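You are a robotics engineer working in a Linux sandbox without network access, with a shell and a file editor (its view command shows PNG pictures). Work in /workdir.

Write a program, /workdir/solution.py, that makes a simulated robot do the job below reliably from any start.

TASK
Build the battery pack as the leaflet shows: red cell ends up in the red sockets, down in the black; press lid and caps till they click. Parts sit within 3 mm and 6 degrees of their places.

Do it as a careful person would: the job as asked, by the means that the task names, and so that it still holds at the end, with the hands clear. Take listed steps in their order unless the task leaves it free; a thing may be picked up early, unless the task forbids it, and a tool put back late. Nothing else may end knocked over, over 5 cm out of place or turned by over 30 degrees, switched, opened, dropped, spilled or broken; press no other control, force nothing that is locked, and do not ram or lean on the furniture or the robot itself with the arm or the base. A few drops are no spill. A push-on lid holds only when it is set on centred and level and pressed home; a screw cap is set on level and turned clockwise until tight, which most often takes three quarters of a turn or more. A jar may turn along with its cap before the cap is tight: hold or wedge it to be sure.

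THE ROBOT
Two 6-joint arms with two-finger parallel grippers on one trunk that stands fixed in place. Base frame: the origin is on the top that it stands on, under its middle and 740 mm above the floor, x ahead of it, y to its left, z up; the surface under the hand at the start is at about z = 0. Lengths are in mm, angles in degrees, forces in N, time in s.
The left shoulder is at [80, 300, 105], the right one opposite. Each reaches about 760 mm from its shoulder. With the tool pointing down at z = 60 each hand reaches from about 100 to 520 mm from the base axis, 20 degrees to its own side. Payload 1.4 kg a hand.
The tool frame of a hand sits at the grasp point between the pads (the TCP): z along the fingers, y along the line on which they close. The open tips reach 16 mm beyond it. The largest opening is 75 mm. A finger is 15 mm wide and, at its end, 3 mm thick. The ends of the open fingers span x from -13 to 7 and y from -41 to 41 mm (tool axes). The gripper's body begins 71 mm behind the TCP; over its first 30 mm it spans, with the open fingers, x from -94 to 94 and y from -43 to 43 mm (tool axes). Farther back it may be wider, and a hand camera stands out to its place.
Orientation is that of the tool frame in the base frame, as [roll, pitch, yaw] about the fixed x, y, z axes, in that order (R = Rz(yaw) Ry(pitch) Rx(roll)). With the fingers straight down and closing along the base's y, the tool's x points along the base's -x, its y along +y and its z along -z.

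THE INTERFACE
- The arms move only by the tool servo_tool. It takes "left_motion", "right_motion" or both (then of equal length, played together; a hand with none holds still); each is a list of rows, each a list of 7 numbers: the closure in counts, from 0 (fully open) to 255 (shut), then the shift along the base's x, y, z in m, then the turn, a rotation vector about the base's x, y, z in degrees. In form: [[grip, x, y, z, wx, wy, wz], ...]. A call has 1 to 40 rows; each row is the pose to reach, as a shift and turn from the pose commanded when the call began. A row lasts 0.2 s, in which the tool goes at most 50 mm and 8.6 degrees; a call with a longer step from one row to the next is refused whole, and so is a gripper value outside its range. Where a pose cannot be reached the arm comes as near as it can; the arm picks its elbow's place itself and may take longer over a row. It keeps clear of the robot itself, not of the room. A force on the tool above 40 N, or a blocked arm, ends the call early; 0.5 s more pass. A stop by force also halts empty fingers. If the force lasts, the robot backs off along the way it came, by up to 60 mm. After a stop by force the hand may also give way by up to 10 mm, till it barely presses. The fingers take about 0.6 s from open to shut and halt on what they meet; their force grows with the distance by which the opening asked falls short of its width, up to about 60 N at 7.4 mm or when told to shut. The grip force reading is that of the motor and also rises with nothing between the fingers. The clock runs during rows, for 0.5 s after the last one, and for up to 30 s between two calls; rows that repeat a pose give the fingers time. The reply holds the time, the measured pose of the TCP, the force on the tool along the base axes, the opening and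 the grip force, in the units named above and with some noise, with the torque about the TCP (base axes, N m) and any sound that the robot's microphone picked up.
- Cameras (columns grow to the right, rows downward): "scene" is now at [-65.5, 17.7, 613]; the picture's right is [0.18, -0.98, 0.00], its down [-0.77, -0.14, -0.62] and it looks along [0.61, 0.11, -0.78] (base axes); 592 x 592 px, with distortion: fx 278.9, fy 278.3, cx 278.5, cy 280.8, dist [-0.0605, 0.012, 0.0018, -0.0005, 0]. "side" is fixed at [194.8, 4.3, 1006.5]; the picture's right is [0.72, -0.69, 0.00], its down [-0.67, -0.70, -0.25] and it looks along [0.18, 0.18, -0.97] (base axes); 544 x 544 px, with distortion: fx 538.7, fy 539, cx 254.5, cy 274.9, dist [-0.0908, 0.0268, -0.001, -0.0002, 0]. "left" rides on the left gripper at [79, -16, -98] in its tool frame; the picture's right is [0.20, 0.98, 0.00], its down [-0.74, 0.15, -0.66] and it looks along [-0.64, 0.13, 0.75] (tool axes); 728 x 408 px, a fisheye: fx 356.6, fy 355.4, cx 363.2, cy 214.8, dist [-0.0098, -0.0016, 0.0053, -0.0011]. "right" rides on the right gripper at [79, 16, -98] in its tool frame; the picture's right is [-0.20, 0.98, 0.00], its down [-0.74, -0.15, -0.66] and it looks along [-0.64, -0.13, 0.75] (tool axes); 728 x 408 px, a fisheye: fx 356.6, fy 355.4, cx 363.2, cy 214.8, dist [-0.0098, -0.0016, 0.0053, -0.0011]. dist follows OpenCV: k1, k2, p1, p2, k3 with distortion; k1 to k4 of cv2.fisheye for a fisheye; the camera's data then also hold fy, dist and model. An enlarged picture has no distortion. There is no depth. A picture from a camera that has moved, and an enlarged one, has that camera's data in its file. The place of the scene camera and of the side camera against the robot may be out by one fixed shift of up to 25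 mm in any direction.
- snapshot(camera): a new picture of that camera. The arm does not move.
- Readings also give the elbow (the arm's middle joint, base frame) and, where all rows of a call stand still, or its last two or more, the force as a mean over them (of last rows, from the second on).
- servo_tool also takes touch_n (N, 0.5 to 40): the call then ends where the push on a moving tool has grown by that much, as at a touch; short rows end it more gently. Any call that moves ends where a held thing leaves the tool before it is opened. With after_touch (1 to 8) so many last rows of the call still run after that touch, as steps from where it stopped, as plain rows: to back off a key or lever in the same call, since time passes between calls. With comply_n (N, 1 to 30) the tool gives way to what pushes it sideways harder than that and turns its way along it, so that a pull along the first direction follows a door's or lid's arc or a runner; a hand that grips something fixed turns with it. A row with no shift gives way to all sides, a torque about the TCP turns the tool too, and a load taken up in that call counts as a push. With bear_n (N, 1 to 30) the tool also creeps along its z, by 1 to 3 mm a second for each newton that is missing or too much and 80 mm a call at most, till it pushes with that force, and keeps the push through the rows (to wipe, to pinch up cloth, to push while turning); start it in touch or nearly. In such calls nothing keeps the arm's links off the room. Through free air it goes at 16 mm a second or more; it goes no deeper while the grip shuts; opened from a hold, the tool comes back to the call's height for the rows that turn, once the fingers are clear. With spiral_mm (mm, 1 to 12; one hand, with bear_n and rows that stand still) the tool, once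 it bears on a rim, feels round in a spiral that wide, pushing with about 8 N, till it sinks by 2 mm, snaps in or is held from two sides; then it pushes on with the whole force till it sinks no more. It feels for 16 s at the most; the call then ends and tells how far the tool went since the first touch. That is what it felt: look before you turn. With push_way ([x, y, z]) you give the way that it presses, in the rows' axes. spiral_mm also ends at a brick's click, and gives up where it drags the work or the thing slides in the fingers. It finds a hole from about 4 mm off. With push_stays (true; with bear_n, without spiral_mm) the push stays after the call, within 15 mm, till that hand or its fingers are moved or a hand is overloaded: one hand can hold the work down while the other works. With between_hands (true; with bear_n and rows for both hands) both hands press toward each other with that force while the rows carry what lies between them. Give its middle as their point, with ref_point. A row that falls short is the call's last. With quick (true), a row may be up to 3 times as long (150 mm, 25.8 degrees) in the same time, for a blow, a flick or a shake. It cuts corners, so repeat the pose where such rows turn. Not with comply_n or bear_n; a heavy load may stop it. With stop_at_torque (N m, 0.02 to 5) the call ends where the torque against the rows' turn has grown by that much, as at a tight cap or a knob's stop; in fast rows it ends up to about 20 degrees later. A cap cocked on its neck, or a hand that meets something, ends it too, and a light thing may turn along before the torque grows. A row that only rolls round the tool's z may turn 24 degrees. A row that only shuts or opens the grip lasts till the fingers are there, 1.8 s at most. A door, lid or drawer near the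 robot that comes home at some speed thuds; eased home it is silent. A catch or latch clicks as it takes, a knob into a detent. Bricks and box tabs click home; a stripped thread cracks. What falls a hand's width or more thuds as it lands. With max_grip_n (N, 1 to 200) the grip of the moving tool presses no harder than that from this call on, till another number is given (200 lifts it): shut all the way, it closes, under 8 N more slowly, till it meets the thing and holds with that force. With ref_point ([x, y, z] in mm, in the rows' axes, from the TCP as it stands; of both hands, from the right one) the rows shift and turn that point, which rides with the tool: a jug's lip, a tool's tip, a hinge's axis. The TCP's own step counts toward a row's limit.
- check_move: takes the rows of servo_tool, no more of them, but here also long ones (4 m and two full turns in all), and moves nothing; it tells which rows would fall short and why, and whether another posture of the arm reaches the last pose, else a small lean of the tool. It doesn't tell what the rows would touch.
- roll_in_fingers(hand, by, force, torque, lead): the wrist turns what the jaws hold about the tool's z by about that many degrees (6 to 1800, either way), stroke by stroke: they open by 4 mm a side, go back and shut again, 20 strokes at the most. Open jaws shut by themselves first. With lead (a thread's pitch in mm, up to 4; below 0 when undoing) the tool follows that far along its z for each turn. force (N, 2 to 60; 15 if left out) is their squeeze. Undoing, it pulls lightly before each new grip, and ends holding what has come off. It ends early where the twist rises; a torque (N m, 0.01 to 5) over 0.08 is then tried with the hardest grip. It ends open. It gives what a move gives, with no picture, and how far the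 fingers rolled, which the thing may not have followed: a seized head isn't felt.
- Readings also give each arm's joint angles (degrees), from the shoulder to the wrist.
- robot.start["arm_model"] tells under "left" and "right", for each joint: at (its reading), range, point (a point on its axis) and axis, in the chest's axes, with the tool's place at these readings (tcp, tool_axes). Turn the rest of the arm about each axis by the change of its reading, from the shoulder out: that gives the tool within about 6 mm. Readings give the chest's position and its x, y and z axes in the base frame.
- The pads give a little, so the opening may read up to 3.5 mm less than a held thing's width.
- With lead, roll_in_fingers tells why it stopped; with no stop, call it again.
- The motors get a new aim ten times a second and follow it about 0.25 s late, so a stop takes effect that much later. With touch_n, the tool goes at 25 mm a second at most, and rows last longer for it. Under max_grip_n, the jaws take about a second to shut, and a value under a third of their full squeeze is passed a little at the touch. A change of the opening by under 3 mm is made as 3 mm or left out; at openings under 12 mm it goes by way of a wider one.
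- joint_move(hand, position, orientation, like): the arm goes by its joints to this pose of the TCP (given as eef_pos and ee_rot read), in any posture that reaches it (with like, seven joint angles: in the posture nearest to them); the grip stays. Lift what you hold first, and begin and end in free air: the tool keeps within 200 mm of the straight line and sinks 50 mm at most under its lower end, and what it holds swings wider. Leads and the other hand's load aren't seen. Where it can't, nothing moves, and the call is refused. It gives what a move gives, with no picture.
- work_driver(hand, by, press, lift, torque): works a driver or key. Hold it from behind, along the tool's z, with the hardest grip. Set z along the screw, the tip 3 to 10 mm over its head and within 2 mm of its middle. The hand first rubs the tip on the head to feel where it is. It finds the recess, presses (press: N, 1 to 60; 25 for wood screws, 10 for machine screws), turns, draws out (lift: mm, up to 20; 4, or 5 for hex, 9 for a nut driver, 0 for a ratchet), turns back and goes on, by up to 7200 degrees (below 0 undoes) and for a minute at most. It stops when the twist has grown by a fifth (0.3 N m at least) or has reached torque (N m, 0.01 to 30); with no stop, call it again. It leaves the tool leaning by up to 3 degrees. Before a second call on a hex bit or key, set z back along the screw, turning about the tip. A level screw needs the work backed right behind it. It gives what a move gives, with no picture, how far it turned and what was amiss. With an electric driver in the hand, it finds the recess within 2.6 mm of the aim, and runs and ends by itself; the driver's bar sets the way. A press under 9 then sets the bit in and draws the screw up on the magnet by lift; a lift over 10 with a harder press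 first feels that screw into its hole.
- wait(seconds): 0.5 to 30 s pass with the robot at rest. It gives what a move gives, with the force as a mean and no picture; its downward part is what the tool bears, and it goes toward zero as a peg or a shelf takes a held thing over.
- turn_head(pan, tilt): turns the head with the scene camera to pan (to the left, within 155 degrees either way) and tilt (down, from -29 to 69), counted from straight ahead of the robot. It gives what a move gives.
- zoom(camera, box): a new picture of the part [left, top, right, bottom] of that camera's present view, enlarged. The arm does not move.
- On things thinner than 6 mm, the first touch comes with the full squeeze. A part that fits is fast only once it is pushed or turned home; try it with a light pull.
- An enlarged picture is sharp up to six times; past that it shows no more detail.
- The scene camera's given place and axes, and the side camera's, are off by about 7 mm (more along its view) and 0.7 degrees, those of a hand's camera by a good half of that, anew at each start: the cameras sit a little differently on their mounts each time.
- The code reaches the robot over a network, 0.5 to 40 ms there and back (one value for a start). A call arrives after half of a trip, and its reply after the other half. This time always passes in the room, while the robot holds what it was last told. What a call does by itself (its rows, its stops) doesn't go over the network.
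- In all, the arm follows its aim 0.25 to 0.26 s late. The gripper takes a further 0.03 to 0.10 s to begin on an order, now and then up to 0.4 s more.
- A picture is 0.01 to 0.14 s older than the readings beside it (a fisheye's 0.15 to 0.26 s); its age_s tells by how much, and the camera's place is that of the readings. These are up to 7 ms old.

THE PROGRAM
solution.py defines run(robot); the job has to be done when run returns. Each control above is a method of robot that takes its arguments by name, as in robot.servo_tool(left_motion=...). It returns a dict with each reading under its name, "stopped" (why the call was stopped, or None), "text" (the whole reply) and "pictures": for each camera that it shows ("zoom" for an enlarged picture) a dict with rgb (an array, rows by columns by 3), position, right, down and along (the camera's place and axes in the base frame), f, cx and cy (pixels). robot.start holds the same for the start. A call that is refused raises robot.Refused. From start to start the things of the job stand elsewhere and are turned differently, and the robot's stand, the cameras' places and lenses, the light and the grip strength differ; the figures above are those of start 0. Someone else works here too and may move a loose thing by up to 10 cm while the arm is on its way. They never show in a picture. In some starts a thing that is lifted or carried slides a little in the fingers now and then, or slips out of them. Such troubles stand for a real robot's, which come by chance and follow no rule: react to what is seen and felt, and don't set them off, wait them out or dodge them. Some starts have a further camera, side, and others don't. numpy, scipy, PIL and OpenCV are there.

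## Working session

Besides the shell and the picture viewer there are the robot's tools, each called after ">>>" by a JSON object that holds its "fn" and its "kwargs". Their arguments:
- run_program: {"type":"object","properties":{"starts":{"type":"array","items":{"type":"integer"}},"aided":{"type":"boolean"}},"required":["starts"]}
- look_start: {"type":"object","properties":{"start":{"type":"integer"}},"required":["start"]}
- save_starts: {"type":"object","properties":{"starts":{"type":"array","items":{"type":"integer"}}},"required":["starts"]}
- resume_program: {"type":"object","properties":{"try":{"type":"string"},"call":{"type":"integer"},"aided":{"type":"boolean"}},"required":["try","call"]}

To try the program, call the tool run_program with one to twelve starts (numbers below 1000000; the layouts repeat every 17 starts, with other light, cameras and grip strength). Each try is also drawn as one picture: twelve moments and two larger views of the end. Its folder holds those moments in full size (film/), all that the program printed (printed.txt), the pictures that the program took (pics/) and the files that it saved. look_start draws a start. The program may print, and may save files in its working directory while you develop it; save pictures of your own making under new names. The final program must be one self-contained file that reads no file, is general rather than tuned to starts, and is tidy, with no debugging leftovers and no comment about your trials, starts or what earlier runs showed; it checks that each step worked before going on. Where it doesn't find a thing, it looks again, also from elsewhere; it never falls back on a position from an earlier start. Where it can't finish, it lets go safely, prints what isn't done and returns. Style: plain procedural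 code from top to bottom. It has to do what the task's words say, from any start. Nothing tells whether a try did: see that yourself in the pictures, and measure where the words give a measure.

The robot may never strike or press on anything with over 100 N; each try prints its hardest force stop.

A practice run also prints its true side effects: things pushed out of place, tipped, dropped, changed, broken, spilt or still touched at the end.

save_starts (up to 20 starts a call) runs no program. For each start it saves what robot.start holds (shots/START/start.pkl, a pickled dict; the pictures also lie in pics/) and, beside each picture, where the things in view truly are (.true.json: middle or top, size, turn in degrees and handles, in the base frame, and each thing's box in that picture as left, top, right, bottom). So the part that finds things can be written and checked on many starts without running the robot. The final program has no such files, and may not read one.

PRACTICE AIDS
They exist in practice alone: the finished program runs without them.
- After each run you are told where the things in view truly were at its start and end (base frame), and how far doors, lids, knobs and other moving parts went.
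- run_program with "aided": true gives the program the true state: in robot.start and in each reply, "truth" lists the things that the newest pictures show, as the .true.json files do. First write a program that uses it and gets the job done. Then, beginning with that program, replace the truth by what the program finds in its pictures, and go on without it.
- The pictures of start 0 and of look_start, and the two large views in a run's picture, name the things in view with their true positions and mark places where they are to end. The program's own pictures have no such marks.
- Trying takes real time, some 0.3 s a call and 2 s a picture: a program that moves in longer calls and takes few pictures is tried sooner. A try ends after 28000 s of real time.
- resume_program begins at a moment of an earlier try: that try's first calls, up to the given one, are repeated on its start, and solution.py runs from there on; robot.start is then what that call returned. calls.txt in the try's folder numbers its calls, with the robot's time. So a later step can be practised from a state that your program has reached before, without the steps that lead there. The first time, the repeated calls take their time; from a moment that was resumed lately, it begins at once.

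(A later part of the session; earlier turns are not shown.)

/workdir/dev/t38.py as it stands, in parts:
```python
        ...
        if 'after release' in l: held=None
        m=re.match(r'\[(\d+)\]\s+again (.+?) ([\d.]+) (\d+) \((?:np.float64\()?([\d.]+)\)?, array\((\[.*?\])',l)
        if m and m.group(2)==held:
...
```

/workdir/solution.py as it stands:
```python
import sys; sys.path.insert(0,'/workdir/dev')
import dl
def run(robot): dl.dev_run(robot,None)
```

View /tmp/a.png

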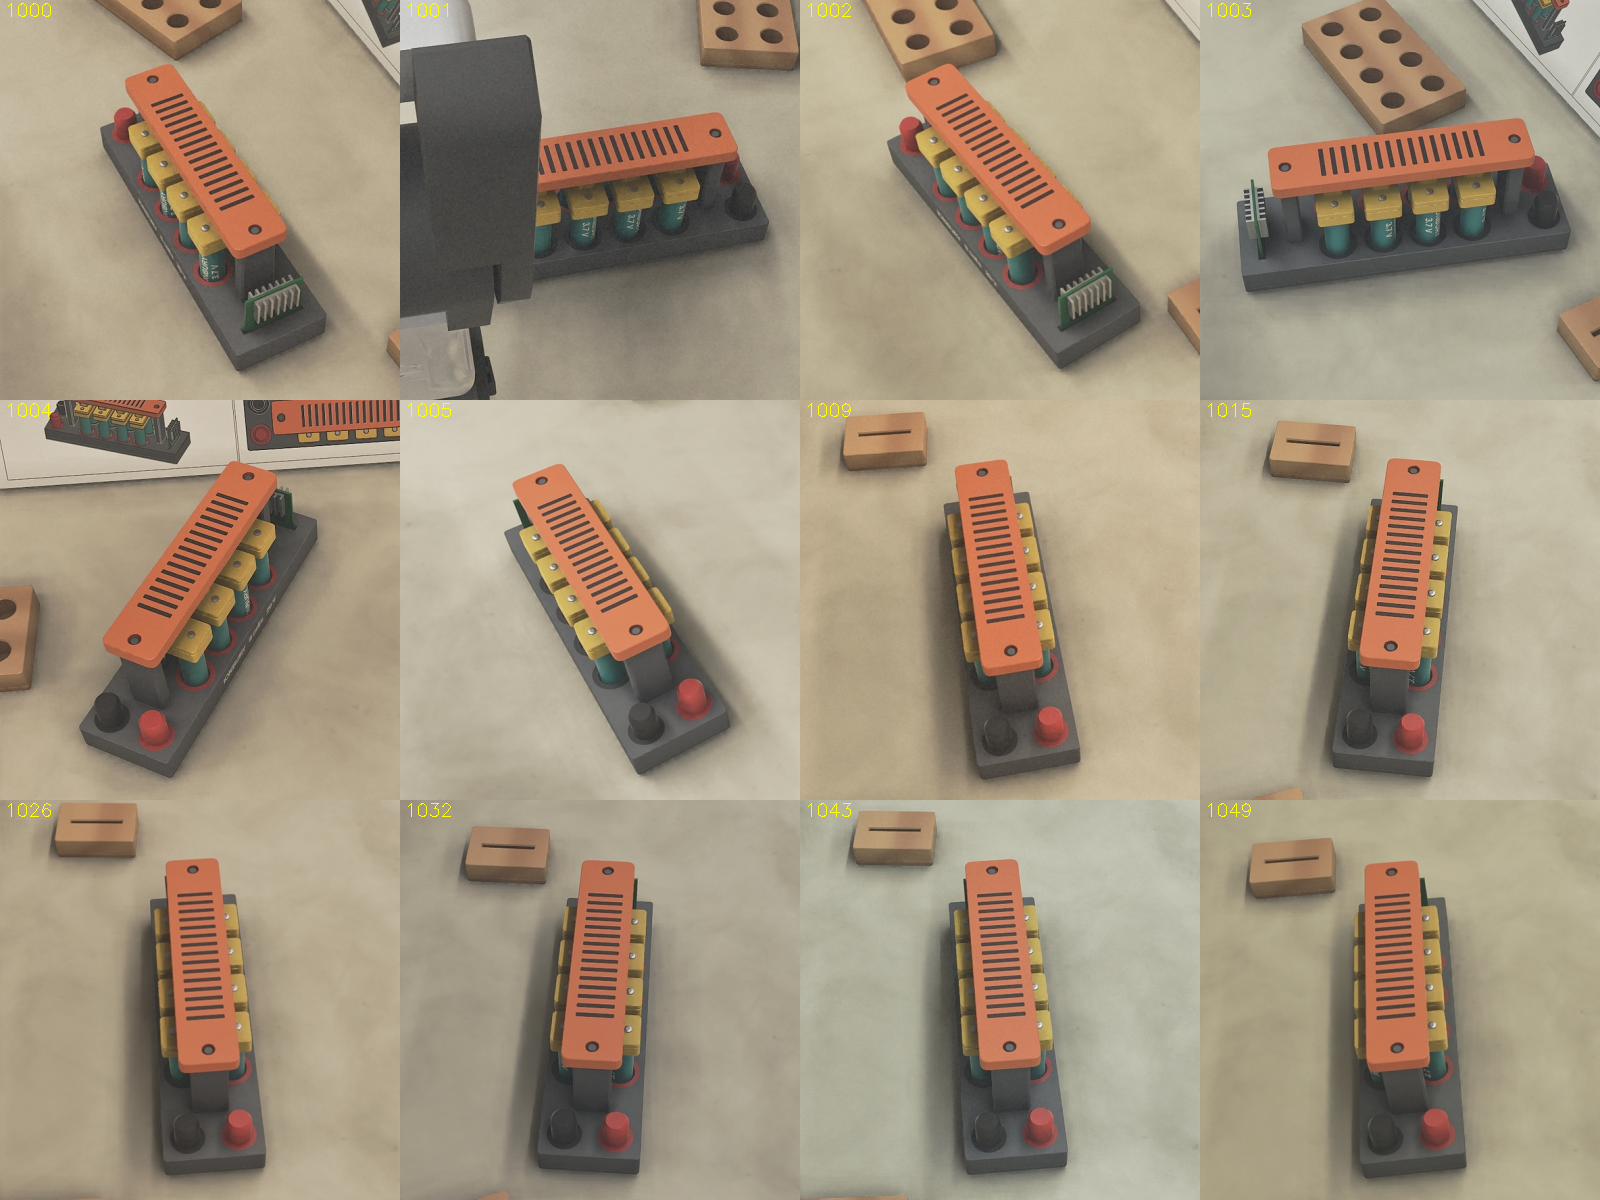

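```bash
cd /workdir/dev; for s in 1001:725:825 1004:820:900; do IFS=: read a b c <<< "$s"; echo "=== $a"; awk -v b=$b -v c=$c '{ if (match($0,/^\[[0-9]+\]/)) n=substr($0,2,RLENGTH-2)+0; if (n>=b && n<=c) print }' ../runs/049_start$a/trace.txt | grep -E "sight black_cap|lower|MOVE|not |absent|capsense|forget" | grep -v guess | sed -E 's/np.float64//g; s/array//g; s/ +/ /g' | cut -c1-150; done
```

```text
=== 1001
[726] sight black_cap share 0.89 count 41 surprise 6 spread 2.5 [-1.6 1.48 -0.59 -0.01 1.58 -0. ]
[726] capsense black_cap 0.18 1.52
[728] sight black_cap share 0.87 count 37 surprise 1 spread 2.0 [-0.46 0.14 -0.89 0. 0.6 -0. ]
[728] capsense black_cap 0.25 1.31
[730] sight black_cap share 0.88 count 38 surprise 1 spread 1.8 [-0.34 0.08 -0.79 0.11 0.53 -0. ]
[730] capsense black_cap 0.25 1.17
[737] MOVE left black_cap left [164.23 -14.1 20.37] -> black cap at (-107, 18) [355.89 268.79 37.02] tilt 139 50 grasp [ 9.94 0.02 10.54]
[740] sight black_cap share 0.66 count 20 surprise 3 spread 1.7 [ 1.02 -0.2 0.42 -0.09 0.39 -0. ]
[751] sight black_cap share 0.78 count 22 surprise 4 spread 1.6 [ 2.01 -0.49 1.42 -0.5 -6.96 -0. ]
[752] not placed black_cap
[754] MOVE left black_cap left [343.56 250.79 79.84] -> None [347.72 462.28 13.29] tilt 50 39 grasp [8.52 0.32 9.12]
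[758] sight black_cap share 0.84 count 23 surprise 4 spread 1.9 [-2.05 0.41 -2.07 0.05 7.01 -0. ]
[763] sight black_cap share 0.79 count 23 surprise 0 spread 1.9 [-0.24 0.2 -0.97 0.1 -0.07 0. ]
[768] absent? board 0.77 0.41
[768] sight black_cap share 0.70 count 24 surprise 1 spread 1.8 [-0.25 0.13 -1.41 -0.5 0.27 -0. ]
[772] before lowering black_cap [0.68 0.63 0.9 0.47 0.5 1.23]
[773] lower -2.0 left -1.4 [-1.3 -0.1 1.9]
[777] sight black_cap share 0.89 count 27 surprise 7 spread 2.6 [ 2.05 0.7 -3.08 1.26 0.15 0. ]
[777] capsense black_cap 0.16 0.16
[777] MOVE left black_cap None [344.14 465.63 10.77] -> black cap at (-107, 18) [356.51 268.37 37.03] tilt 5 5 grasp [ 0.87 0. 12.96]
[780] sight black_cap share 0.93 count 38 surprise 3 spread 2.2 [ 0.95 -0.31 -1.75 -0.8 -0.31 0. ]
[780] capsense black_cap 0.25 0.36
[782] absent? board 0.73 0.28
[782] sight black_cap share 0.92 count 43 surprise 2 spread 1.9 [ 0.71 0.12 -1.38 -0.88 -0.41 -0. ]
[782] capsense black_cap 0.25 0.5
[784] absent? board 0.72 0.21
[784] sight black_cap share 0.93 count 45 surprise 1 spread 1.7 [ 0.44 0.1 -1.16 -0.32 0.11 -0. ]
[784] capsense black_cap 0.25 0.6
[788] MOVE left black_cap left [345.09 466.98 20.95] -> black cap at (-107, 18) [356.55 268.28 37.03] tilt 5 5 grasp [ 0.88 -0. 13.32]
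[792] sight black_cap share 0.87 count 17 surprise 1 spread 1.6 [ 0.89 0.11 -0.52 0.33 0.45 0. ]
[797] sight black_cap share 0.81 count 16 surprise 1 spread 7.1 [ 1.75 2.66 -3.24 0.13 0.45 0. ]
[801] before lowering black_cap [0.3 0.19 0.41 0.45 0.64 0.51]
[802] lower 3.0 left 4.3 [-1.3 0.1 2.7]
[803] lower -1.5 left 0.0 [ 3.1 -1.2 5.7]
[807] MOVE press black_cap
=== 1004
[822] sight black_cap share 0.59 count 17 surprise 16 spread 1.7 [ 0.04 0.53 -1.77 1.48 3.77 0. ]
[822] sight black_cap share 0.70 count 17 surprise 15 spread 1.7 [ 0.08 0.55 -1.88 1.53 3.56 0. ]
[828] sight black_cap share 0.78 count 21 surprise 8 spread 6.5 [ 2.08 -3.81 -4.77 0.31 -1.75 -0. ]
[834] sight black_cap share 0.77 count 21 surprise 3 spread 6.6 [ 1.61 -4.05 -6.29 0.02 -1.02 -0. ]
[838] before lowering black_cap [0.24 0.25 0.4 0.44 0.45 0.51]
[839] lower 3.0 left 8.5 [-4.5 4.1 5.3]
[840] lower -1.0 left 7.3 [-1.8 6. 9. ]
[847] sight black_cap share 0.79 count 18 surprise 18 spread 6.7 [ 1.2 -2.73 -4.07 0.04 -6.49 0. ]
[847] not placed black_cap
[849] MOVE left black_cap left [286.87 149.44 80.96] -> None [ 314.99 -104.99 9.05] tilt 45 41 grasp [ 8.85 -0.04 11.64]
[853] absent? board 0.68 0.51
[853] sight black_cap share 0.69 count 22 surprise 2 spread 1.6 [-0.31 -0.13 -1.63 0.02 -1.06 0. ]
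[853] absent? bridge 4 0.84 0.32
[858] absent? board 0.61 0.6
[858] sight black_cap share 0.89 count 24 surprise 2 spread 1.5 [-0.19 -0.07 -1.09 -0.39 -0.91 0. ]
[858] absent? bridge 4 0.87 0.45
[863] absent? holder 0.95 0.04
[863] absent? board 0.71 0.62
[863] sight black_cap share 0.75 count 23 surprise 1 spread 1.5 [-0.26 0.09 -1.37 0.06 -0.41 0. ]
[863] absent? bridge 4 0.88 0.46
[864] before lowering black_cap [0.31 0.61 0.71 0.4 0.47 0.58]
[865] lower -2.0 left 0.3 [0.2 0.4 1.5]
[869] absent? board 0.67 0.4
[869] sight black_cap share 0.96 count 45 surprise 4 spread 2.4 [-1.61 -0.12 -3.97 -0.38 0.79 0. ]
[869] capsense black_cap 0.25 0.25
[869] MOVE left black_cap None [ 315.26 -105.48 9.06] -> black cap at (-107, 18) [287.23 130.26 36.83] tilt 44 45 grasp [ 8.84 0. 11.84]
[871] absent? bridge 4 0.76 0.38
[871] absent? board 0.72 0.48
[871] sight black_cap share 0.92 count 39 surprise 3 spread 2.1 [-1.22 0.28 -3.19 0.17 0.55 0. ]
[871] capsense black_cap 0.25 0.42
[871] absent? bridge 0.95 0.42
[873] absent? bridge 4 0.73 0.53
[873] absent? board 0.54 0.55
[873] sight black_cap share 0.92 count 38 surprise 3 spread 2.0 [-1.08 0.32 -3.25 -0.25 0.32 0. ]
[873] capsense black_cap 0.25 0.55
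[875] absent? holder 0.95 0.02
[875] absent? board 0.49 0.6
[875] absent? bridge 4 0.59 0.37
[875] sight black_cap share 0.86 count 31 surprise 2 spread 1.8 [-0.62 0.29 -2.16 -0.19 0.35 0. ]
[875] capsense black_cap 0.25 0.63
[882] MOVE left black_cap left [ 314.51 -107.34 19.82] -> black cap at (-107, 18) [286.89 130.45 36.83] tilt 133 45 grasp [10.35 -0. 11.67]
[886] sight black_cap share 0.77 count 15 surprise 5 spread 1.7 [ 0.97 0.54 -2.55 1.89 5.21 0. ]
[892] sight black_cap share 0.80 count 20 surprise 29 spread 6.7 [ 3.63 -7.96 -9.8 1.37 -4.52 0. ]
[897] sight black_cap share 0.77 count 19 surprise 24 spread 6.7 [ 3.64 -7.81 -9.61 1.43 -4.35 0. ]
[899] before lowering black_cap [0.38 0.28 1.48 0.72 0.9 0.95]
[900] lower 3.0 left 5.0 [-0.6 0.2 3.1]
```

```bash
cd /workdir/dev; python build.py; cp ../solution.py built_050.py; grep -nE "^import|^from|open\(|truth|pickle|trace" ../solution.py; grep -n "#" ../solution.py | cut -c1-150; python -c "import sys; sys.path.insert(0,'/workdir'); import solution; print('ok')"
```

```text
2716 lines; over 130: 0
7:import numpy as np
8:import cv2
9:from scipy.spatial import ConvexHull
10:from scipy.spatial.transform import Rotation
837:                spread=np.sqrt(np.trace(expected[:3, :3])))
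15:# ---------------------------------------------------------------- poses (4 x 4, mm)
77:# ---------------------------------------------------------------- cameras
127:# ---------------------------------------------------------------- the arms' kinematics
128:# Joints as used here: swing, shoulder, elbow, wrist pitch, wrist yaw, roll; alike for both arms.
199:# ---------------------------------------------------------------- shapes: lists of painted convex solids
341:FINGER = ((16, -6.2, 3.17), (-10.4, -29.7, 7.67), (-53.8, -68.5, 25.4), (-71, -95, 25.4))  # z, x of the heel, y of the back
371:# ---------------------------------------------------------------- fitting shapes to pictures
372:# A scene is a list of (shape, pose in the world). Colours are brightness and two tints, as logarithms
373:# and relative to the bench top.
573:        now = shift(*-sight * (sight @ F[:3, :3] @ v[:3])) @ F @ twist(v)  # what hides what is judged at the believed depth
600:# ---------------------------------------------------------------- what is believed, and how well
601:# One Kalman filter holds the errors of both arms, of the cameras and of the things' poses. An arm's errors are
602:# a twist of its foot, and for each joint an offset, a sag under load and a backlash, and a rest that drifts.
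728:            H[:, BELIEF["rows"][name].stop - 1] = 0  # the spin of an upright round thing means nothing
778:# ---------------------------------------------------------------- looking at known things
846:# ---------------------------------------------------------------- finding things anywhere in a picture
1127:# ---------------------------------------------------------------- keeping clear: balls on the arm against solids
1318:# ---------------------------------------------------------------- choosing grasps, and places to change the grasp
1319:# A hold is: the closing axis, the width, places for the middle of the pads' ends, and a cost.
1548:# ---------------------------------------------------------------- choosing where to press, to look from and to shove
1740:# ---------------------------------------------------------------- moving the arms
1745:GIVE = np.array([0.14, 0.14, 0.14, 3.0, 3.0, 3.0])  # degrees for each N m
1907:# ---------------------------------------------------------------- taking pictures and keeping track of things
1910:SLIPPED = variances(2.5, 0.4, 2.5, 0.8, 4, 0.8)  # along the pads
2052:    if thing["kind"] == "black_cap" and thing["on"] == "holder":  # its outline doesn't show against the holder
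2059:    dim = held and thing["kind"] == "black_cap"  # hard to tell from the fingers and the holder
2073:    if seen["surprise"] > 60 and loose and thing["kind"] not in FIXTURES:  # it doesn't rest the way it was thought to
2178:    if thing["on"] and not named(thing["on"]):  # what it sits on is gone, and has to be found first
2282:# ---------------------------------------------------------------- taking up, setting down, pressing and shoving
2554:# ---------------------------------------------------------------- the job
ok
```

>>> {"fn": "run_program", "kwargs": {"starts": [700,701,702,703,704,705,706,707,708,709,710,711]}}

```text
start 700: the program ran to its end; ended at 1441 s after 819 calls; force stops 0; side effects: none; picture: runs/050_start700/film.png
truly, at the start (base frame, mm): cell holder middle [385.0, 186.0, 48.0], turned -136.0 degrees; pack cell middle [405.0, 324.0, 33.0], turned -53.0 degrees; pack cell middle [620.0, 501.0, 33.0], turned 8.0 degrees; pack cell middle [512.0, 113.0, 33.0], turned 64.0 degrees; pack cell middle [523.0, 449.0, 33.0], turned -93.0 degrees; pack cell middle [672.0, 330.0, 38.0], turned -165.0 degrees; pack cell middle [626.0, 359.0, 38.0], turned -165.0 degrees; pack cell middle [592.0, 349.0, 38.0], turned -165.0 degrees; pack cell middle [567.0, 301.0, 38.0], turned -165.0 degrees; contact bridge middle [253.0, -45.0, 12.0], turned 132.0 degrees; contact bridge middle [118.0, 85.0, 12.0], turned -126.0 degrees; contact bridge middle [290.0, -170.0, 12.0], turned -139.0 degrees; contact bridge middle [129.0, -129.0, 12.0], turned -100.0 degrees; balancer board middle [446.0, 84.0, 7.0], turned -95.0 degrees; pack lid middle [271.0, 213.0, 5.0], turned 40.0 degrees; red terminal cap middle [270.0,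 353.0, 9.0], turned -148.0 degrees
truly, at the end (base frame, mm): cell holder middle [385.0, 186.0, 48.0], turned -136.0 degrees; pack cell middle [410.0, 234.0, 40.0], turned -38.0 degrees; pack cell middle [336.0, 163.0, 40.0], turned -65.0 degrees; pack cell middle [361.0, 187.0, 40.0], turned 120.0 degrees; pack cell middle [385.0, 211.0, 40.0], turned -154.0 degrees; pack cell middle [361.0, 137.0, 40.0], turned 134.0 degrees; pack cell middle [385.0, 161.0, 40.0], turned -124.0 degrees; pack cell middle [410.0, 185.0, 40.0], turned -130.0 degrees; pack cell middle [435.0, 208.0, 40.0], turned -108.0 degrees; contact bridge middle [397.0, 197.0, 75.0], turned -137.0 degrees; contact bridge middle [422.0, 221.0, 75.0], turned -136.0 degrees; contact bridge middle [348.0, 150.0, 75.0], turned -137.0 degrees; contact bridge middle [373.0, 174.0, 75.0], turned -136.0 degrees; balancer board middle [307.0, 111.0, 35.0], turned 44.0 degrees; pack lid middle [385.0, 186.0, 92.0], turned 44.0 degrees; red terminal cap middle [450.0, 273.0, 36.0], turned 13.0 degrees
The black cap slipped in the left hand.
The pack is built.

start 701: the program ran to its end; ended at 1436 s after 840 calls; force stops 0; side effects: none; picture: runs/050_start701/film.png
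truly, at the start (base frame, mm): cell holder middle [410.0, 221.0, 48.0], turned 89.0 degrees; pack cell middle [512.0, 356.0, 33.0], turned 83.0 degrees; pack cell middle [197.0, 575.0, 33.0], turned 67.0 degrees; pack cell middle [403.0, 593.0, 33.0], turned 1.0 degrees; pack cell middle [294.0, 533.0, 33.0], turned 109.0 degrees; pack cell middle [367.0, 514.0, 38.0], turned -84.0 degrees; pack cell middle [331.0, 474.0, 38.0], turned -84.0 degrees; pack cell middle [335.0, 438.0, 38.0], turned -84.0 degrees; pack cell middle [379.0, 406.0, 38.0], turned -84.0 degrees; contact bridge middle [240.0, -143.0, 12.0], turned -155.0 degrees; contact bridge middle [309.0, 141.0, 12.0], turned -42.0 degrees; contact bridge middle [524.0, 127.0, 12.0], turned 151.0 degrees; contact bridge middle [212.0, 32.0, 12.0], turned -37.0 degrees; balancer board middle [227.0, 138.0, 9.0], turned 70.0 degrees; pack lid middle [197.0, 255.0, 5.0], turned -70.0 degrees; red terminal cap middle [518.0, 37.0, 9.0], turned 116.0 degrees
truly, at the end (base frame, mm): cell holder middle [410.0, 221.0, 48.0], turned 89.0 degrees; pack cell middle [429.0, 272.0, 40.0], turned 17.0 degrees; pack cell middle [428.0, 169.0, 40.0], turned 41.0 degrees; pack cell middle [429.0, 238.0, 40.0], turned -43.0 degrees; pack cell middle [428.0, 203.0, 40.0], turned 59.0 degrees; pack cell middle [393.0, 272.0, 40.0], turned 147.0 degrees; pack cell middle [392.0, 170.0, 40.0], turned -136.0 degrees; pack cell middle [392.0, 204.0, 40.0], turned -48.0 degrees; pack cell middle [393.0, 238.0, 40.0], turned -42.0 degrees; contact bridge middle [411.0, 238.0, 75.0], turned -91.0 degrees; contact bridge middle [410.0, 204.0, 75.0], turned -91.0 degrees; contact bridge middle [411.0, 271.0, 75.0], turned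 90.0 degrees; contact bridge middle [410.0, 170.0, 75.0], turned 89.0 degrees; balancer board middle [412.0, 329.0, 35.0], turned 89.0 degrees; pack lid middle [410.0, 221.0, 92.0], turned 89.0 degrees; red terminal cap middle [427.0, 114.0, 36.0], turned 135.0 degrees
The pack is built.

start 702: the program ran to its end; ended at 1290 s after 782 calls; force stops 0; side effects: none; picture: runs/050_start702/film.png
truly, at the start (base frame, mm): cell holder middle [428.0, 239.0, 48.0], turned 36.0 degrees; pack cell middle [516.0, 444.0, 33.0], turned -62.0 degrees; pack cell middle [425.0, 374.0, 33.0], turned 90.0 degrees; pack cell middle [572.0, 497.0, 33.0], turned 22.0 degrees; pack cell middle [624.0, 321.0, 33.0], turned 173.0 degrees; pack cell middle [652.0, 443.0, 38.0], turned -135.0 degrees; pack cell middle [598.0, 445.0, 38.0], turned -135.0 degrees; pack cell middle [573.0, 420.0, 38.0], turned -135.0 degrees; pack cell middle [576.0, 366.0, 38.0], turned -135.0 degrees; contact bridge middle [135.0, 176.0, 12.0], turned -108.0 degrees; contact bridge middle [299.0, 452.0, 12.0], turned 125.0 degrees; contact bridge middle [269.0, -105.0, 12.0], turned -119.0 degrees; contact bridge middle [227.0, 191.0, 12.0], turned -125.0 degrees; balancer board middle [68.0, 78.0, 7.0], turned -98.0 degrees; pack lid middle [190.0, 340.0, 5.0], turned -47.0 degrees; red terminal cap middle [198.0, -85.0, 9.0], turned 167.0 degrees
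truly, at the end (base frame, mm): cell holder middle [428.0, 239.0, 48.0], turned 36.0 degrees; pack cell middle [452.0, 234.0, 40.0], turned -36.0 degrees; pack cell middle [480.0, 253.0, 40.0], turned -143.0 degrees; pack cell middle [425.0, 214.0, 40.0], turned 42.0 degrees; pack cell middle [397.0, 194.0, 40.0], turned -150.0 degrees; pack cell middle [376.0, 223.0, 40.0], turned 151.0 degrees; pack cell middle [404.0, 243.0, 40.0], turned -125.0 degrees; pack cell middle [431.0, 263.0, 40.0], turned -141.0 degrees; pack cell middle [459.0, 283.0, 40.0], turned -129.0 degrees; contact bridge middle [387.0, 209.0, 75.0], turned -144.0 degrees; contact bridge middle [470.0, 268.0, 75.0], turned 36.0 degrees; contact bridge middle [414.0, 229.0, 75.0], turned -144.0 degrees; contact bridge middle [442.0, 249.0, 75.0], turned -144.0 degrees; balancer board middle [516.0, 302.0, 35.0], turned -145.0 degrees; pack lid middle [428.0, 239.0, 92.0], turned 36.0 degrees; red terminal cap middle [352.0, 162.0, 36.0], turned 111.0 degrees
The pack is built.

start 703: the program ran to its end; ended at 1507 s after 819 calls; force stops 0; side effects: none; picture: runs/050_start703/film.png
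truly, at the start (base frame, mm): cell holder middle [356.0, 30.0, 48.0], turned 6.0 degrees; pack cell middle [96.0, -146.0, 33.0], turned -139.0 degrees; pack cell middle [366.0, 129.0, 33.0], turned -123.0 degrees; pack cell middle [128.0, 25.0, 33.0], turned -127.0 degrees; pack cell middle [54.0, -69.0, 33.0], turned 107.0 degrees; pack cell middle [69.0, 145.0, 38.0], turned 4.0 degrees; pack cell middle [107.0, 107.0, 38.0], turned 4.0 degrees; pack cell middle [143.0, 109.0, 38.0], turned 4.0 degrees; pack cell middle [177.0, 151.0, 38.0], turned 4.0 degrees; contact bridge middle [417.0, 197.0, 12.0], turned 61.0 degrees; contact bridge middle [643.0, 114.0, 12.0], turned 176.0 degrees; contact bridge middle [691.0, 184.0, 12.0], turned -91.0 degrees; contact bridge middle [685.0, -45.0, 12.0], turned -36.0 degrees; balancer board middle [370.0, -122.0, 7.0], turned -58.0 degrees; pack lid middle [380.0, -62.0, 5.0], turned 0.0 degrees; red terminal cap middle [625.0, 11.0, 9.0], turned 23.0 degrees
truly, at the end (base frame, mm): cell holder middle [356.0, 30.0, 48.0], turned 6.0 degrees; pack cell middle [341.0, 10.0, 40.0], turned -162.0 degrees; pack cell middle [307.0, 6.0, 40.0], turned -102.0 degrees; pack cell middle [408.0, 17.0, 40.0], turned -167.0 degrees; pack cell middle [374.0, 14.0, 40.0], turned 50.0 degrees; pack cell middle [303.0, 42.0, 40.0], turned -68.0 degrees; pack cell middle [337.0, 45.0, 40.0], turned -70.0 degrees; pack cell middle [371.0, 49.0, 40.0], turned 23.0 degrees; pack cell middle [405.0, 53.0, 40.0], turned 2.0 degrees; contact bridge middle [406.0, 35.0, 75.0], turned 6.0 degrees; contact bridge middle [372.0, 31.0, 75.0], turned -174.0 degrees; contact bridge middle [305.0, 24.0, 75.0], turned -174.0 degrees; contact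 bridge middle [339.0, 28.0, 75.0], turned 6.0 degrees; balancer board middle [463.0, 41.0, 35.0], turned 6.0 degrees; pack lid middle [356.0, 30.0, 92.0], turned 6.0 degrees; red terminal cap middle [251.0, 0.0, 36.0], turned 167.0 degrees
The pack is built.

start 704: the program ran to its end; ended at 1245 s after 747 calls; force stops 0; side effects: none; picture: runs/050_start704/film.png
truly, at the start (base frame, mm): cell holder middle [450.0, 174.0, 48.0], turned -79.0 degrees; pack cell middle [492.0, 468.0, 33.0], turned 141.0 degrees; pack cell middle [729.0, 259.0, 33.0], turned 74.0 degrees; pack cell middle [569.0, 539.0, 33.0], turned 0.0 degrees; pack cell middle [671.0, 250.0, 33.0], turned -40.0 degrees; pack cell middle [615.0, 359.0, 38.0], turned -157.0 degrees; pack cell middle [566.0, 381.0, 38.0], turned -157.0 degrees; pack cell middle [533.0, 367.0, 38.0], turned -157.0 degrees; pack cell middle [516.0, 316.0, 38.0], turned -157.0 degrees; contact bridge middle [170.0, 175.0, 12.0], turned -113.0 degrees; contact bridge middle [305.0, -85.0, 12.0], turned 147.0 degrees; contact bridge middle [215.0, 55.0, 12.0], turned 90.0 degrees; contact bridge middle [250.0, 295.0, 12.0], turned -41.0 degrees; balancer board middle [283.0, 234.0, 7.0], turned -66.0 degrees; pack lid middle [339.0, 385.0, 5.0], turned 101.0 degrees; red terminal cap middle [94.0, 16.0, 9.0], turned 79.0 degrees
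truly, at the end (base frame, mm): cell holder middle [450.0, 174.0, 48.0], turned -79.0 degrees; pack cell middle [442.0, 120.0, 40.0], turned 62.0 degrees; pack cell middle [422.0, 220.0, 40.0], turned 84.0 degrees; pack cell middle [435.0, 154.0, 40.0], turned -78.0 degrees; pack cell middle [429.0, 187.0, 40.0], turned -62.0 degrees; pack cell middle [457.0, 227.0, 40.0], turned -137.0 degrees; pack cell middle [464.0, 194.0, 40.0], turned 134.0 degrees; pack cell middle [471.0, 161.0, 40.0], turned 130.0 degrees; pack cell middle [477.0, 127.0, 40.0], turned 130.0 degrees; contact bridge middle [440.0, 224.0, 75.0], turned -79.0 degrees; contact bridge middle [446.0, 190.0, 75.0], turned -79.0 degrees; contact bridge middle [460.0, 124.0, 75.0], turned 101.0 degrees; contact bridge middle [453.0, 157.0, 75.0], turned -79.0 degrees; balancer board middle [470.0, 68.0, 35.0], turned 101.0 degrees; pack lid middle [450.0, 174.0, 92.0], turned -79.0 degrees; red terminal cap middle [411.0, 275.0, 36.0], turned 41.0 degrees
The pack is built.

start 705: the program ran to its end; ended at 1248 s after 741 calls; force stops 0; side effects: none; picture: runs/050_start705/film.png
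truly, at the start (base frame, mm): cell holder middle [377.0, 221.0, 48.0], turned -142.0 degrees; pack cell middle [562.0, 189.0, 33.0], turned 59.0 degrees; pack cell middle [654.0, 480.0, 33.0], turned -162.0 degrees; pack cell middle [569.0, 507.0, 33.0], turned -79.0 degrees; pack cell middle [481.0, 204.0, 33.0], turned 81.0 degrees; pack cell middle [587.0, 404.0, 38.0], turned -132.0 degrees; pack cell middle [533.0, 403.0, 38.0], turned -132.0 degrees; pack cell middle [509.0, 377.0, 38.0], turned -132.0 degrees; pack cell middle [515.0, 323.0, 38.0], turned -132.0 degrees; contact bridge middle [244.0, 111.0, 12.0], turned -154.0 degrees; contact bridge middle [2.0, -113.0, 12.0], turned -155.0 degrees; contact bridge middle [352.0, -223.0, 12.0], turned -79.0 degrees; contact bridge middle [270.0, -100.0, 12.0], turned 43.0 degrees; balancer board middle [410.0, 66.0, 7.0], turned -164.0 degrees; pack lid middle [205.0, 305.0, 5.0], turned 49.0 degrees; red terminal cap middle [477.0, 136.0, 9.0], turned -162.0 degrees
truly, at the end (base frame, mm): cell holder middle [377.0, 221.0, 48.0], turned -142.0 degrees; pack cell middle [379.0, 246.0, 40.0], turned 100.0 degrees; pack cell middle [326.0, 204.0, 40.0], turned 135.0 degrees; pack cell middle [353.0, 225.0, 40.0], turned -85.0 degrees; pack cell middle [406.0, 267.0, 40.0], turned 120.0 degrees; pack cell middle [348.0, 175.0, 40.0], turned -115.0 degrees; pack cell middle [375.0, 196.0, 40.0], turned -125.0 degrees; pack cell middle [402.0, 217.0, 40.0], turned -132.0 degrees; pack cell middle [428.0, 238.0, 40.0], turned -86.0 degrees; contact bridge middle [417.0, 253.0, 75.0], turned -142.0 degrees; contact bridge middle [365.0, 211.0, 75.0], turned 38.0 degrees; contact bridge middle [337.0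, 189.0, 75.0], turned 38.0 degrees; contact bridge middle [391.0, 232.0, 75.0], turned 38.0 degrees; balancer board middle [292.0, 154.0, 35.0], turned 38.0 degrees; pack lid middle [377.0, 221.0, 92.0], turned 38.0 degrees; red terminal cap middle [451.0, 301.0, 36.0], turned 23.0 degrees
The pack is built.

start 706: the program ran to its end; ended at 1385 s after 806 calls; force stops 0; side effects: none; picture: runs/050_start706/film.png
truly, at the start (base frame, mm): cell holder middle [366.0, -242.0, 48.0], turned -45.0 degrees; pack cell middle [173.0, -337.0, 33.0], turned -179.0 degrees; pack cell middle [114.0, -172.0, 33.0], turned 146.0 degrees; pack cell middle [126.0, 33.0, 33.0], turned 89.0 degrees; pack cell middle [365.0, -96.0, 33.0], turned -77.0 degrees; pack cell middle [283.0, 66.0, 38.0], turned -65.0 degrees; pack cell middle [262.0, 17.0, 38.0], turned -65.0 degrees; pack cell middle [278.0, -16.0, 38.0], turned -65.0 degrees; pack cell middle [329.0, -31.0, 38.0], turned -65.0 degrees; contact bridge middle [644.0, -387.0, 12.0], turned 83.0 degrees; contact bridge middle [484.0, -392.0, 12.0], turned 160.0 degrees; contact bridge middle [429.0, -115.0, 12.0], turned -47.0 degrees; contact bridge middle [571.0, -622.0, 12.0], turned 4.0 degrees; balancer board middle [274.0, -308.0, 7.0], turned -31.0 degrees; pack lid middle [293.0, -489.0, 5.0], turned -162.0 degrees; red terminal cap middle [687.0, -493.0, 9.0], turned 82.0 degrees
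truly, at the end (base frame, mm): cell holder middle [366.0, -242.0, 48.0], turned -45.0 degrees; pack cell middle [318.0, -219.0, 40.0], turned -165.0 degrees; pack cell middle [342.0, -243.0, 40.0], turned 68.0 degrees; pack cell middle [390.0, -291.0, 40.0], turned -17.0 degrees; pack cell middle [365.0, -266.0, 40.0], turned -153.0 degrees; pack cell middle [391.0, -241.0, 40.0], turned -165.0 degrees; pack cell middle [367.0, -217.0, 40.0], turned 150.0 degrees; pack cell middle [343.0, -193.0, 40.0], turned -151.0 degrees; pack cell middle [415.0, -265.0, 40.0], turned 106.0 degrees; contact bridge middle [355.0, -230.0, 75.0], turned 135.0 degrees; contact bridge middle [378.0, -254.0, 75.0], turned 135.0 degrees; contact bridge middle [402.0, -278.0, 75.0], turned -44.0 degrees; contact bridge middle [331.0, -206.0, 75.0], turned -45.0 degrees; balancer board middle [443.0, -318.0, 35.0], turned -45.0 degrees; pack lid middle [366.0, -241.0, 93.0], turned 135.0 degrees; red terminal cap middle [278.0, -179.0, 36.0], turned 45.0 degrees
The pack is built.

start 707: the program ran to its end; ended at 1424 s after 814 calls; force stops 0; side effects: none; picture: runs/050_start707/film.png
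truly, at the start (base frame, mm): cell holder middle [409.0, 51.0, 48.0], turned 135.0 degrees; pack cell middle [262.0, 285.0, 33.0], turned -26.0 degrees; pack cell middle [252.0, 360.0, 33.0], turned -7.0 degrees; pack cell middle [313.0, 409.0, 33.0], turned 113.0 degrees; pack cell middle [486.0, 242.0, 33.0], turned 57.0 degrees; pack cell middle [398.0, 324.0, 38.0], turned -90.0 degrees; pack cell middle [358.0, 288.0, 38.0], turned -90.0 degrees; pack cell middle [358.0, 252.0, 38.0], turned -90.0 degrees; pack cell middle [398.0, 216.0, 38.0], turned -90.0 degrees; contact bridge middle [374.0, -331.0, 12.0], turned 131.0 degrees; contact bridge middle [225.0, -150.0, 12.0], turned -172.0 degrees; contact bridge middle [400.0, -438.0, 12.0], turned 141.0 degrees; contact bridge middle [335.0, -118.0, 12.0], turned 127.0 degrees; balancer board middle [345.0, -235.0, 7.0], turned -26.0 degrees; pack lid middle [154.0, 41.0, 5.0], turned -109.0 degrees; red terminal cap middle [255.0, 44.0, 9.0], turned 91.0 degrees
truly, at the end (base frame, mm): cell holder middle [409.0, 51.0, 48.0], turned 135.0 degrees; pack cell middle [409.0, 76.0, 40.0], turned -71.0 degrees; pack cell middle [386.0, 100.0, 40.0], turned -77.0 degrees; pack cell middle [434.0, 52.0, 40.0], turned 45.0 degrees; pack cell middle [458.0, 28.0, 40.0], turned 25.0 degrees; pack cell middle [432.0, 3.0, 40.0], turned -118.0 degrees; pack cell middle [360.0, 75.0, 40.0], turned -130.0 degrees; pack cell middle [384.0, 50.0, 40.0], turned -70.0 degrees; pack cell middle [408.0, 27.0, 40.0], turned -123.0 degrees; contact bridge middle [421.0, 39.0, 75.0], turned 135.0 degrees; contact bridge middle [373.0, 87.0, 75.0], turned 135.0 degrees; contact bridge middle [397.0, 63.0, 75.0], turned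 135.0 degrees; contact bridge middle [445.0, 16.0, 75.0], turned 135.0 degrees; balancer board middle [333.0, 128.0, 35.0], turned -45.0 degrees; pack lid middle [409.0, 51.0, 92.0], turned -45.0 degrees; red terminal cap middle [497.0, -12.0, 36.0], turned -180.0 degrees
The pack is built.

start 708: the program ran to its end; ended at 1278 s after 773 calls; force stops 0; side effects: none; picture: runs/050_start708/film.png
truly, at the start (base frame, mm): cell holder middle [387.0, -267.0, 48.0], turned -46.0 degrees; pack cell middle [192.0, -382.0, 33.0], turned -9.0 degrees; pack cell middle [466.0, -226.0, 33.0], turned 140.0 degrees; pack cell middle [178.0, -204.0, 33.0], turned -1.0 degrees; pack cell middle [264.0, 13.0, 33.0], turned -69.0 degrees; pack cell middle [185.0, 8.0, 38.0], turned -55.0 degrees; pack cell middle [173.0, -45.0, 38.0], turned -55.0 degrees; pack cell middle [194.0, -74.0, 38.0], turned -55.0 degrees; pack cell middle [248.0, -80.0, 38.0], turned -55.0 degrees; contact bridge middle [560.0, -631.0, 12.0], turned -166.0 degrees; contact bridge middle [517.0, -391.0, 12.0], turned 103.0 degrees; contact bridge middle [452.0, -481.0, 12.0], turned -159.0 degrees; contact bridge middle [704.0, -480.0, 12.0], turned -88.0 degrees; balancer board middle [638.0, -376.0, 7.0], turned -65.0 degrees; pack lid middle [261.0, -320.0, 5.0], turned -45.0 degrees; red terminal cap middle [480.0, -164.0, 9.0], turned 36.0 degrees
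truly, at the end (base frame, mm): cell holder middle [387.0, -267.0, 48.0], turned -46.0 degrees; pack cell middle [362.0, -267.0, 40.0], turned 5.0 degrees; pack cell middle [386.0, -292.0, 40.0], turned 79.0 degrees; pack cell middle [338.0, -243.0, 40.0], turned -31.0 degrees; pack cell middle [409.0, -316.0, 40.0], turned -163.0 degrees; pack cell middle [412.0, -267.0, 40.0], turned -165.0 degrees; pack cell middle [388.0, -242.0, 40.0], turned 167.0 degrees; pack cell middle [364.0, -218.0, 40.0], turned -166.0 degrees; pack cell middle [436.0, -291.0, 40.0], turned 105.0 degrees; contact bridge middle [375.0, -255.0, 75.0], turned -45.0 degrees; contact bridge middle [422.0, -303.0, 75.0], turned 134.0 degrees; contact bridge middle [399.0, -279.0, 75.0], turned -46.0 degrees; contact bridge middle [351.0, -231.0, 75.0], turned -46.0 degrees; balancer board middle [462.0, -344.0, 35.0], turned -46.0 degrees; pack lid middle [387.0, -267.0, 92.0], turned -46.0 degrees; red terminal cap middle [299.0, -203.0, 36.0], turned 84.0 degrees
The pack is built.

start 709: the program ran to its end; ended at 1649 s after 928 calls; force stops 0; side effects: none; picture: runs/050_start709/film.png
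truly, at the start (base frame, mm): cell holder middle [380.0, 38.0, 48.0], turned 0.0 degrees; pack cell middle [300.0, -147.0, 33.0], turned -124.0 degrees; pack cell middle [171.0, -49.0, 33.0], turned -156.0 degrees; pack cell middle [382.0, 192.0, 33.0], turned 84.0 degrees; pack cell middle [312.0, -92.0, 33.0], turned -180.0 degrees; pack cell middle [85.0, 98.0, 38.0], turned 23.0 degrees; pack cell middle [134.0, 75.0, 38.0], turned 23.0 degrees; pack cell middle [167.0, 89.0, 38.0], turned 23.0 degrees; pack cell middle [184.0, 140.0, 38.0], turned 23.0 degrees; contact bridge middle [762.0, 102.0, 12.0], turned -45.0 degrees; contact bridge middle [628.0, -45.0, 12.0], turned -161.0 degrees; contact bridge middle [442.0, 153.0, 12.0], turned -48.0 degrees; contact bridge middle [500.0, -177.0, 12.0], turned -64.0 degrees; balancer board middle [689.0, 183.0, 7.0], turned -14.0 degrees; pack lid middle [443.0, -70.0, 5.0], turned -7.0 degrees; red terminal cap middle [625.0, 67.0, 9.0], turned 162.0 degrees
truly, at the end (base frame, mm): cell holder middle [380.0, 38.0, 48.0], turned 0.0 degrees; pack cell middle [329.0, 20.0, 40.0], turned -140.0 degrees; pack cell middle [397.0, 20.0, 40.0], turned -92.0 degrees; pack cell middle [431.0, 20.0, 40.0], turned 101.0 degrees; pack cell middle [363.0, 20.0, 40.0], turned 152.0 degrees; pack cell middle [397.0, 56.0, 40.0], turned 109.0 degrees; pack cell middle [329.0, 56.0, 40.0], turned 89.0 degrees; pack cell middle [363.0, 56.0, 40.0], turned 16.0 degrees; pack cell middle [431.0, 56.0, 40.0], turned 44.0 degrees; contact bridge middle [329.0, 38.0, 75.0], turned 0.0 degrees; contact bridge middle [363.0, 38.0, 75.0], turned 180.0 degrees; contact bridge middle [431.0, 38.0, 75.0], turned 0.0 degrees; contact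 bridge middle [397.0, 38.0, 75.0], turned -1.0 degrees; balancer board middle [488.0, 38.0, 35.0], turned 0.0 degrees; pack lid middle [380.0, 38.0, 92.0], turned 0.0 degrees; red terminal cap middle [273.0, 20.0, 36.0], turned 106.0 degrees
The pack is built.

start 710: the program ran to its end; ended at 1553 s after 899 calls; force stops 0; side effects: none; picture: runs/050_start710/film.png
truly, at the start (base frame, mm): cell holder middle [361.0, -234.0, 48.0], turned -44.0 degrees; pack cell middle [254.0, -111.0, 33.0], turned 8.0 degrees; pack cell middle [267.0, -254.0, 33.0], turned 74.0 degrees; pack cell middle [165.0, -95.0, 33.0], turned 10.0 degrees; pack cell middle [217.0, -56.0, 33.0], turned -3.0 degrees; pack cell middle [250.0, 54.0, 38.0], turned -41.0 degrees; pack cell middle [251.0, 0.0, 38.0], turned -41.0 degrees; pack cell middle [278.0, -23.0, 38.0], turned -41.0 degrees; pack cell middle [331.0, -17.0, 38.0], turned -41.0 degrees; contact bridge middle [530.0, -225.0, 12.0], turned 90.0 degrees; contact bridge middle [437.0, -478.0, 12.0], turned -77.0 degrees; contact bridge middle [710.0, -332.0, 12.0], turned 173.0 degrees; contact bridge middle [635.0, -624.0, 12.0], turned -40.0 degrees; balancer board middle [435.0, -116.0, 7.0], turned 57.0 degrees; pack lid middle [243.0, -365.0, 5.0], turned -76.0 degrees; red terminal cap middle [657.0, -539.0, 9.0], turned 21.0 degrees
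truly, at the end (base frame, mm): cell holder middle [361.0, -234.0, 48.0], turned -44.0 degrees; pack cell middle [361.0, -258.0, 40.0], turned -69.0 degrees; pack cell middle [312.0, -211.0, 40.0], turned 11.0 degrees; pack cell middle [336.0, -235.0, 40.0], turned -97.0 degrees; pack cell middle [386.0, -282.0, 40.0], turned -95.0 degrees; pack cell middle [337.0, -185.0, 40.0], turned -138.0 degrees; pack cell middle [387.0, -233.0, 40.0], turned -152.0 degrees; pack cell middle [411.0, -256.0, 40.0], turned 118.0 degrees; pack cell middle [362.0, -209.0, 40.0], turned -134.0 degrees; contact bridge middle [374.0, -246.0, 75.0], turned 136.0 degrees; contact bridge middle [398.0, -269.0, 75.0], turned -44.0 degrees; contact bridge middle [325.0, -198.0, 75.0], turned 135.0 degrees; contact bridge middle [349.0, -222.0, 75.0], turned -44.0 degrees; balancer board middle [439.0, -308.0, 35.0], turned -44.0 degrees; pack lid middle [361.0, -234.0, 92.0], turned -44.0 degrees; red terminal cap middle [272.0, -173.0, 36.0], turned 59.0 degrees
The board slipped in the right hand.
The pack is built.

start 711: the program ran to its end; ended at 1489 s after 865 calls; force stops 0; side effects: none; picture: runs/050_start711/film.png
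truly, at the start (base frame, mm): cell holder middle [388.0, 194.0, 48.0], turned -137.0 degrees; pack cell middle [515.0, 171.0, 33.0], turned -2.0 degrees; pack cell middle [544.0, 442.0, 33.0], turned -26.0 degrees; pack cell middle [452.0, 91.0, 33.0], turned -167.0 degrees; pack cell middle [464.0, 459.0, 33.0], turned -179.0 degrees; pack cell middle [694.0, 356.0, 38.0], turned -122.0 degrees; pack cell middle [641.0, 346.0, 38.0], turned -122.0 degrees; pack cell middle [622.0, 315.0, 38.0], turned -122.0 degrees; pack cell middle [637.0, 264.0, 38.0], turned -122.0 degrees; contact bridge middle [230.0, -9.0, 12.0], turned -3.0 degrees; contact bridge middle [326.0, -112.0, 12.0], turned -81.0 degrees; contact bridge middle [143.0, 169.0, 12.0], turned -135.0 degrees; contact bridge middle [109.0, -83.0, 12.0], turned 10.0 degrees; balancer board middle [390.0, 27.0, 7.0], turned -73.0 degrees; pack lid middle [251.0, 406.0, 5.0], turned 30.0 degrees; red terminal cap middle [415.0, 114.0, 9.0], turned -84.0 degrees
truly, at the end (base frame, mm): cell holder middle [388.0, 194.0, 48.0], turned -137.0 degrees; pack cell middle [388.0, 219.0, 40.0], turned 48.0 degrees; pack cell middle [363.0, 196.0, 40.0], turned -12.0 degrees; pack cell middle [338.0, 173.0, 40.0], turned -68.0 degrees; pack cell middle [413.0, 242.0, 40.0], turned -169.0 degrees; pack cell middle [363.0, 146.0, 40.0], turned 175.0 degrees; pack cell middle [388.0, 170.0, 40.0], turned -79.0 degrees; pack cell middle [437.0, 215.0, 40.0], turned -78.0 degrees; pack cell middle [413.0, 192.0, 40.0], turned -105.0 degrees; contact bridge middle [425.0, 229.0, 75.0], turned 43.0 degrees; contact bridge middle [376.0, 183.0, 75.0], turned -137.0 degrees; contact bridge middle [351.0, 160.0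, 75.0], turned -137.0 degrees; contact bridge middle [400.0, 206.0, 75.0], turned 43.0 degrees; balancer board middle [309.0, 120.0, 35.0], turned 43.0 degrees; pack lid middle [388.0, 194.0, 92.0], turned -137.0 degrees; red terminal cap middle [454.0, 280.0, 36.0], turned 12.0 degrees
The cell slipped in the left hand.
The cell slipped in the left hand.
The lid slipped in the left hand.
The pack is built.
```

```bash
cd /workdir/dev; ls ../runs/050_start700 ../runs/050_start700/film; sed -n 1,3p ../runs/050_start700/calls.txt | cut -c1-250; grep -ciE "snap|click" ../runs/050_start700/calls.txt; grep -iE "click|snap[^s]|thud" ../runs/050_start700/calls.txt | head -5 | cut -c1-250; ls ../runs/050_start700/pics | tail -8
```

```text
../runs/050_start700:
calls.txt
film
film.png
pics
printed.txt
solution.py

../runs/050_start700/film:
00_0s.png
01_41s.png
02_89s.png
03_143s.png
04_233s.png
05_322s.png
06_494s.png
07_651s.png
08_807s.png
09_1002s.png
10_1150s.png
11_1441s.png
1 4.6 s servo_tool
2 7.9 s servo_tool
3 8.0 s snapshot
164
858_left.json
858_left.png
871_left.json
871_left.png
874_zoom.json
874_zoom.png
877_left.json
877_left.png
```

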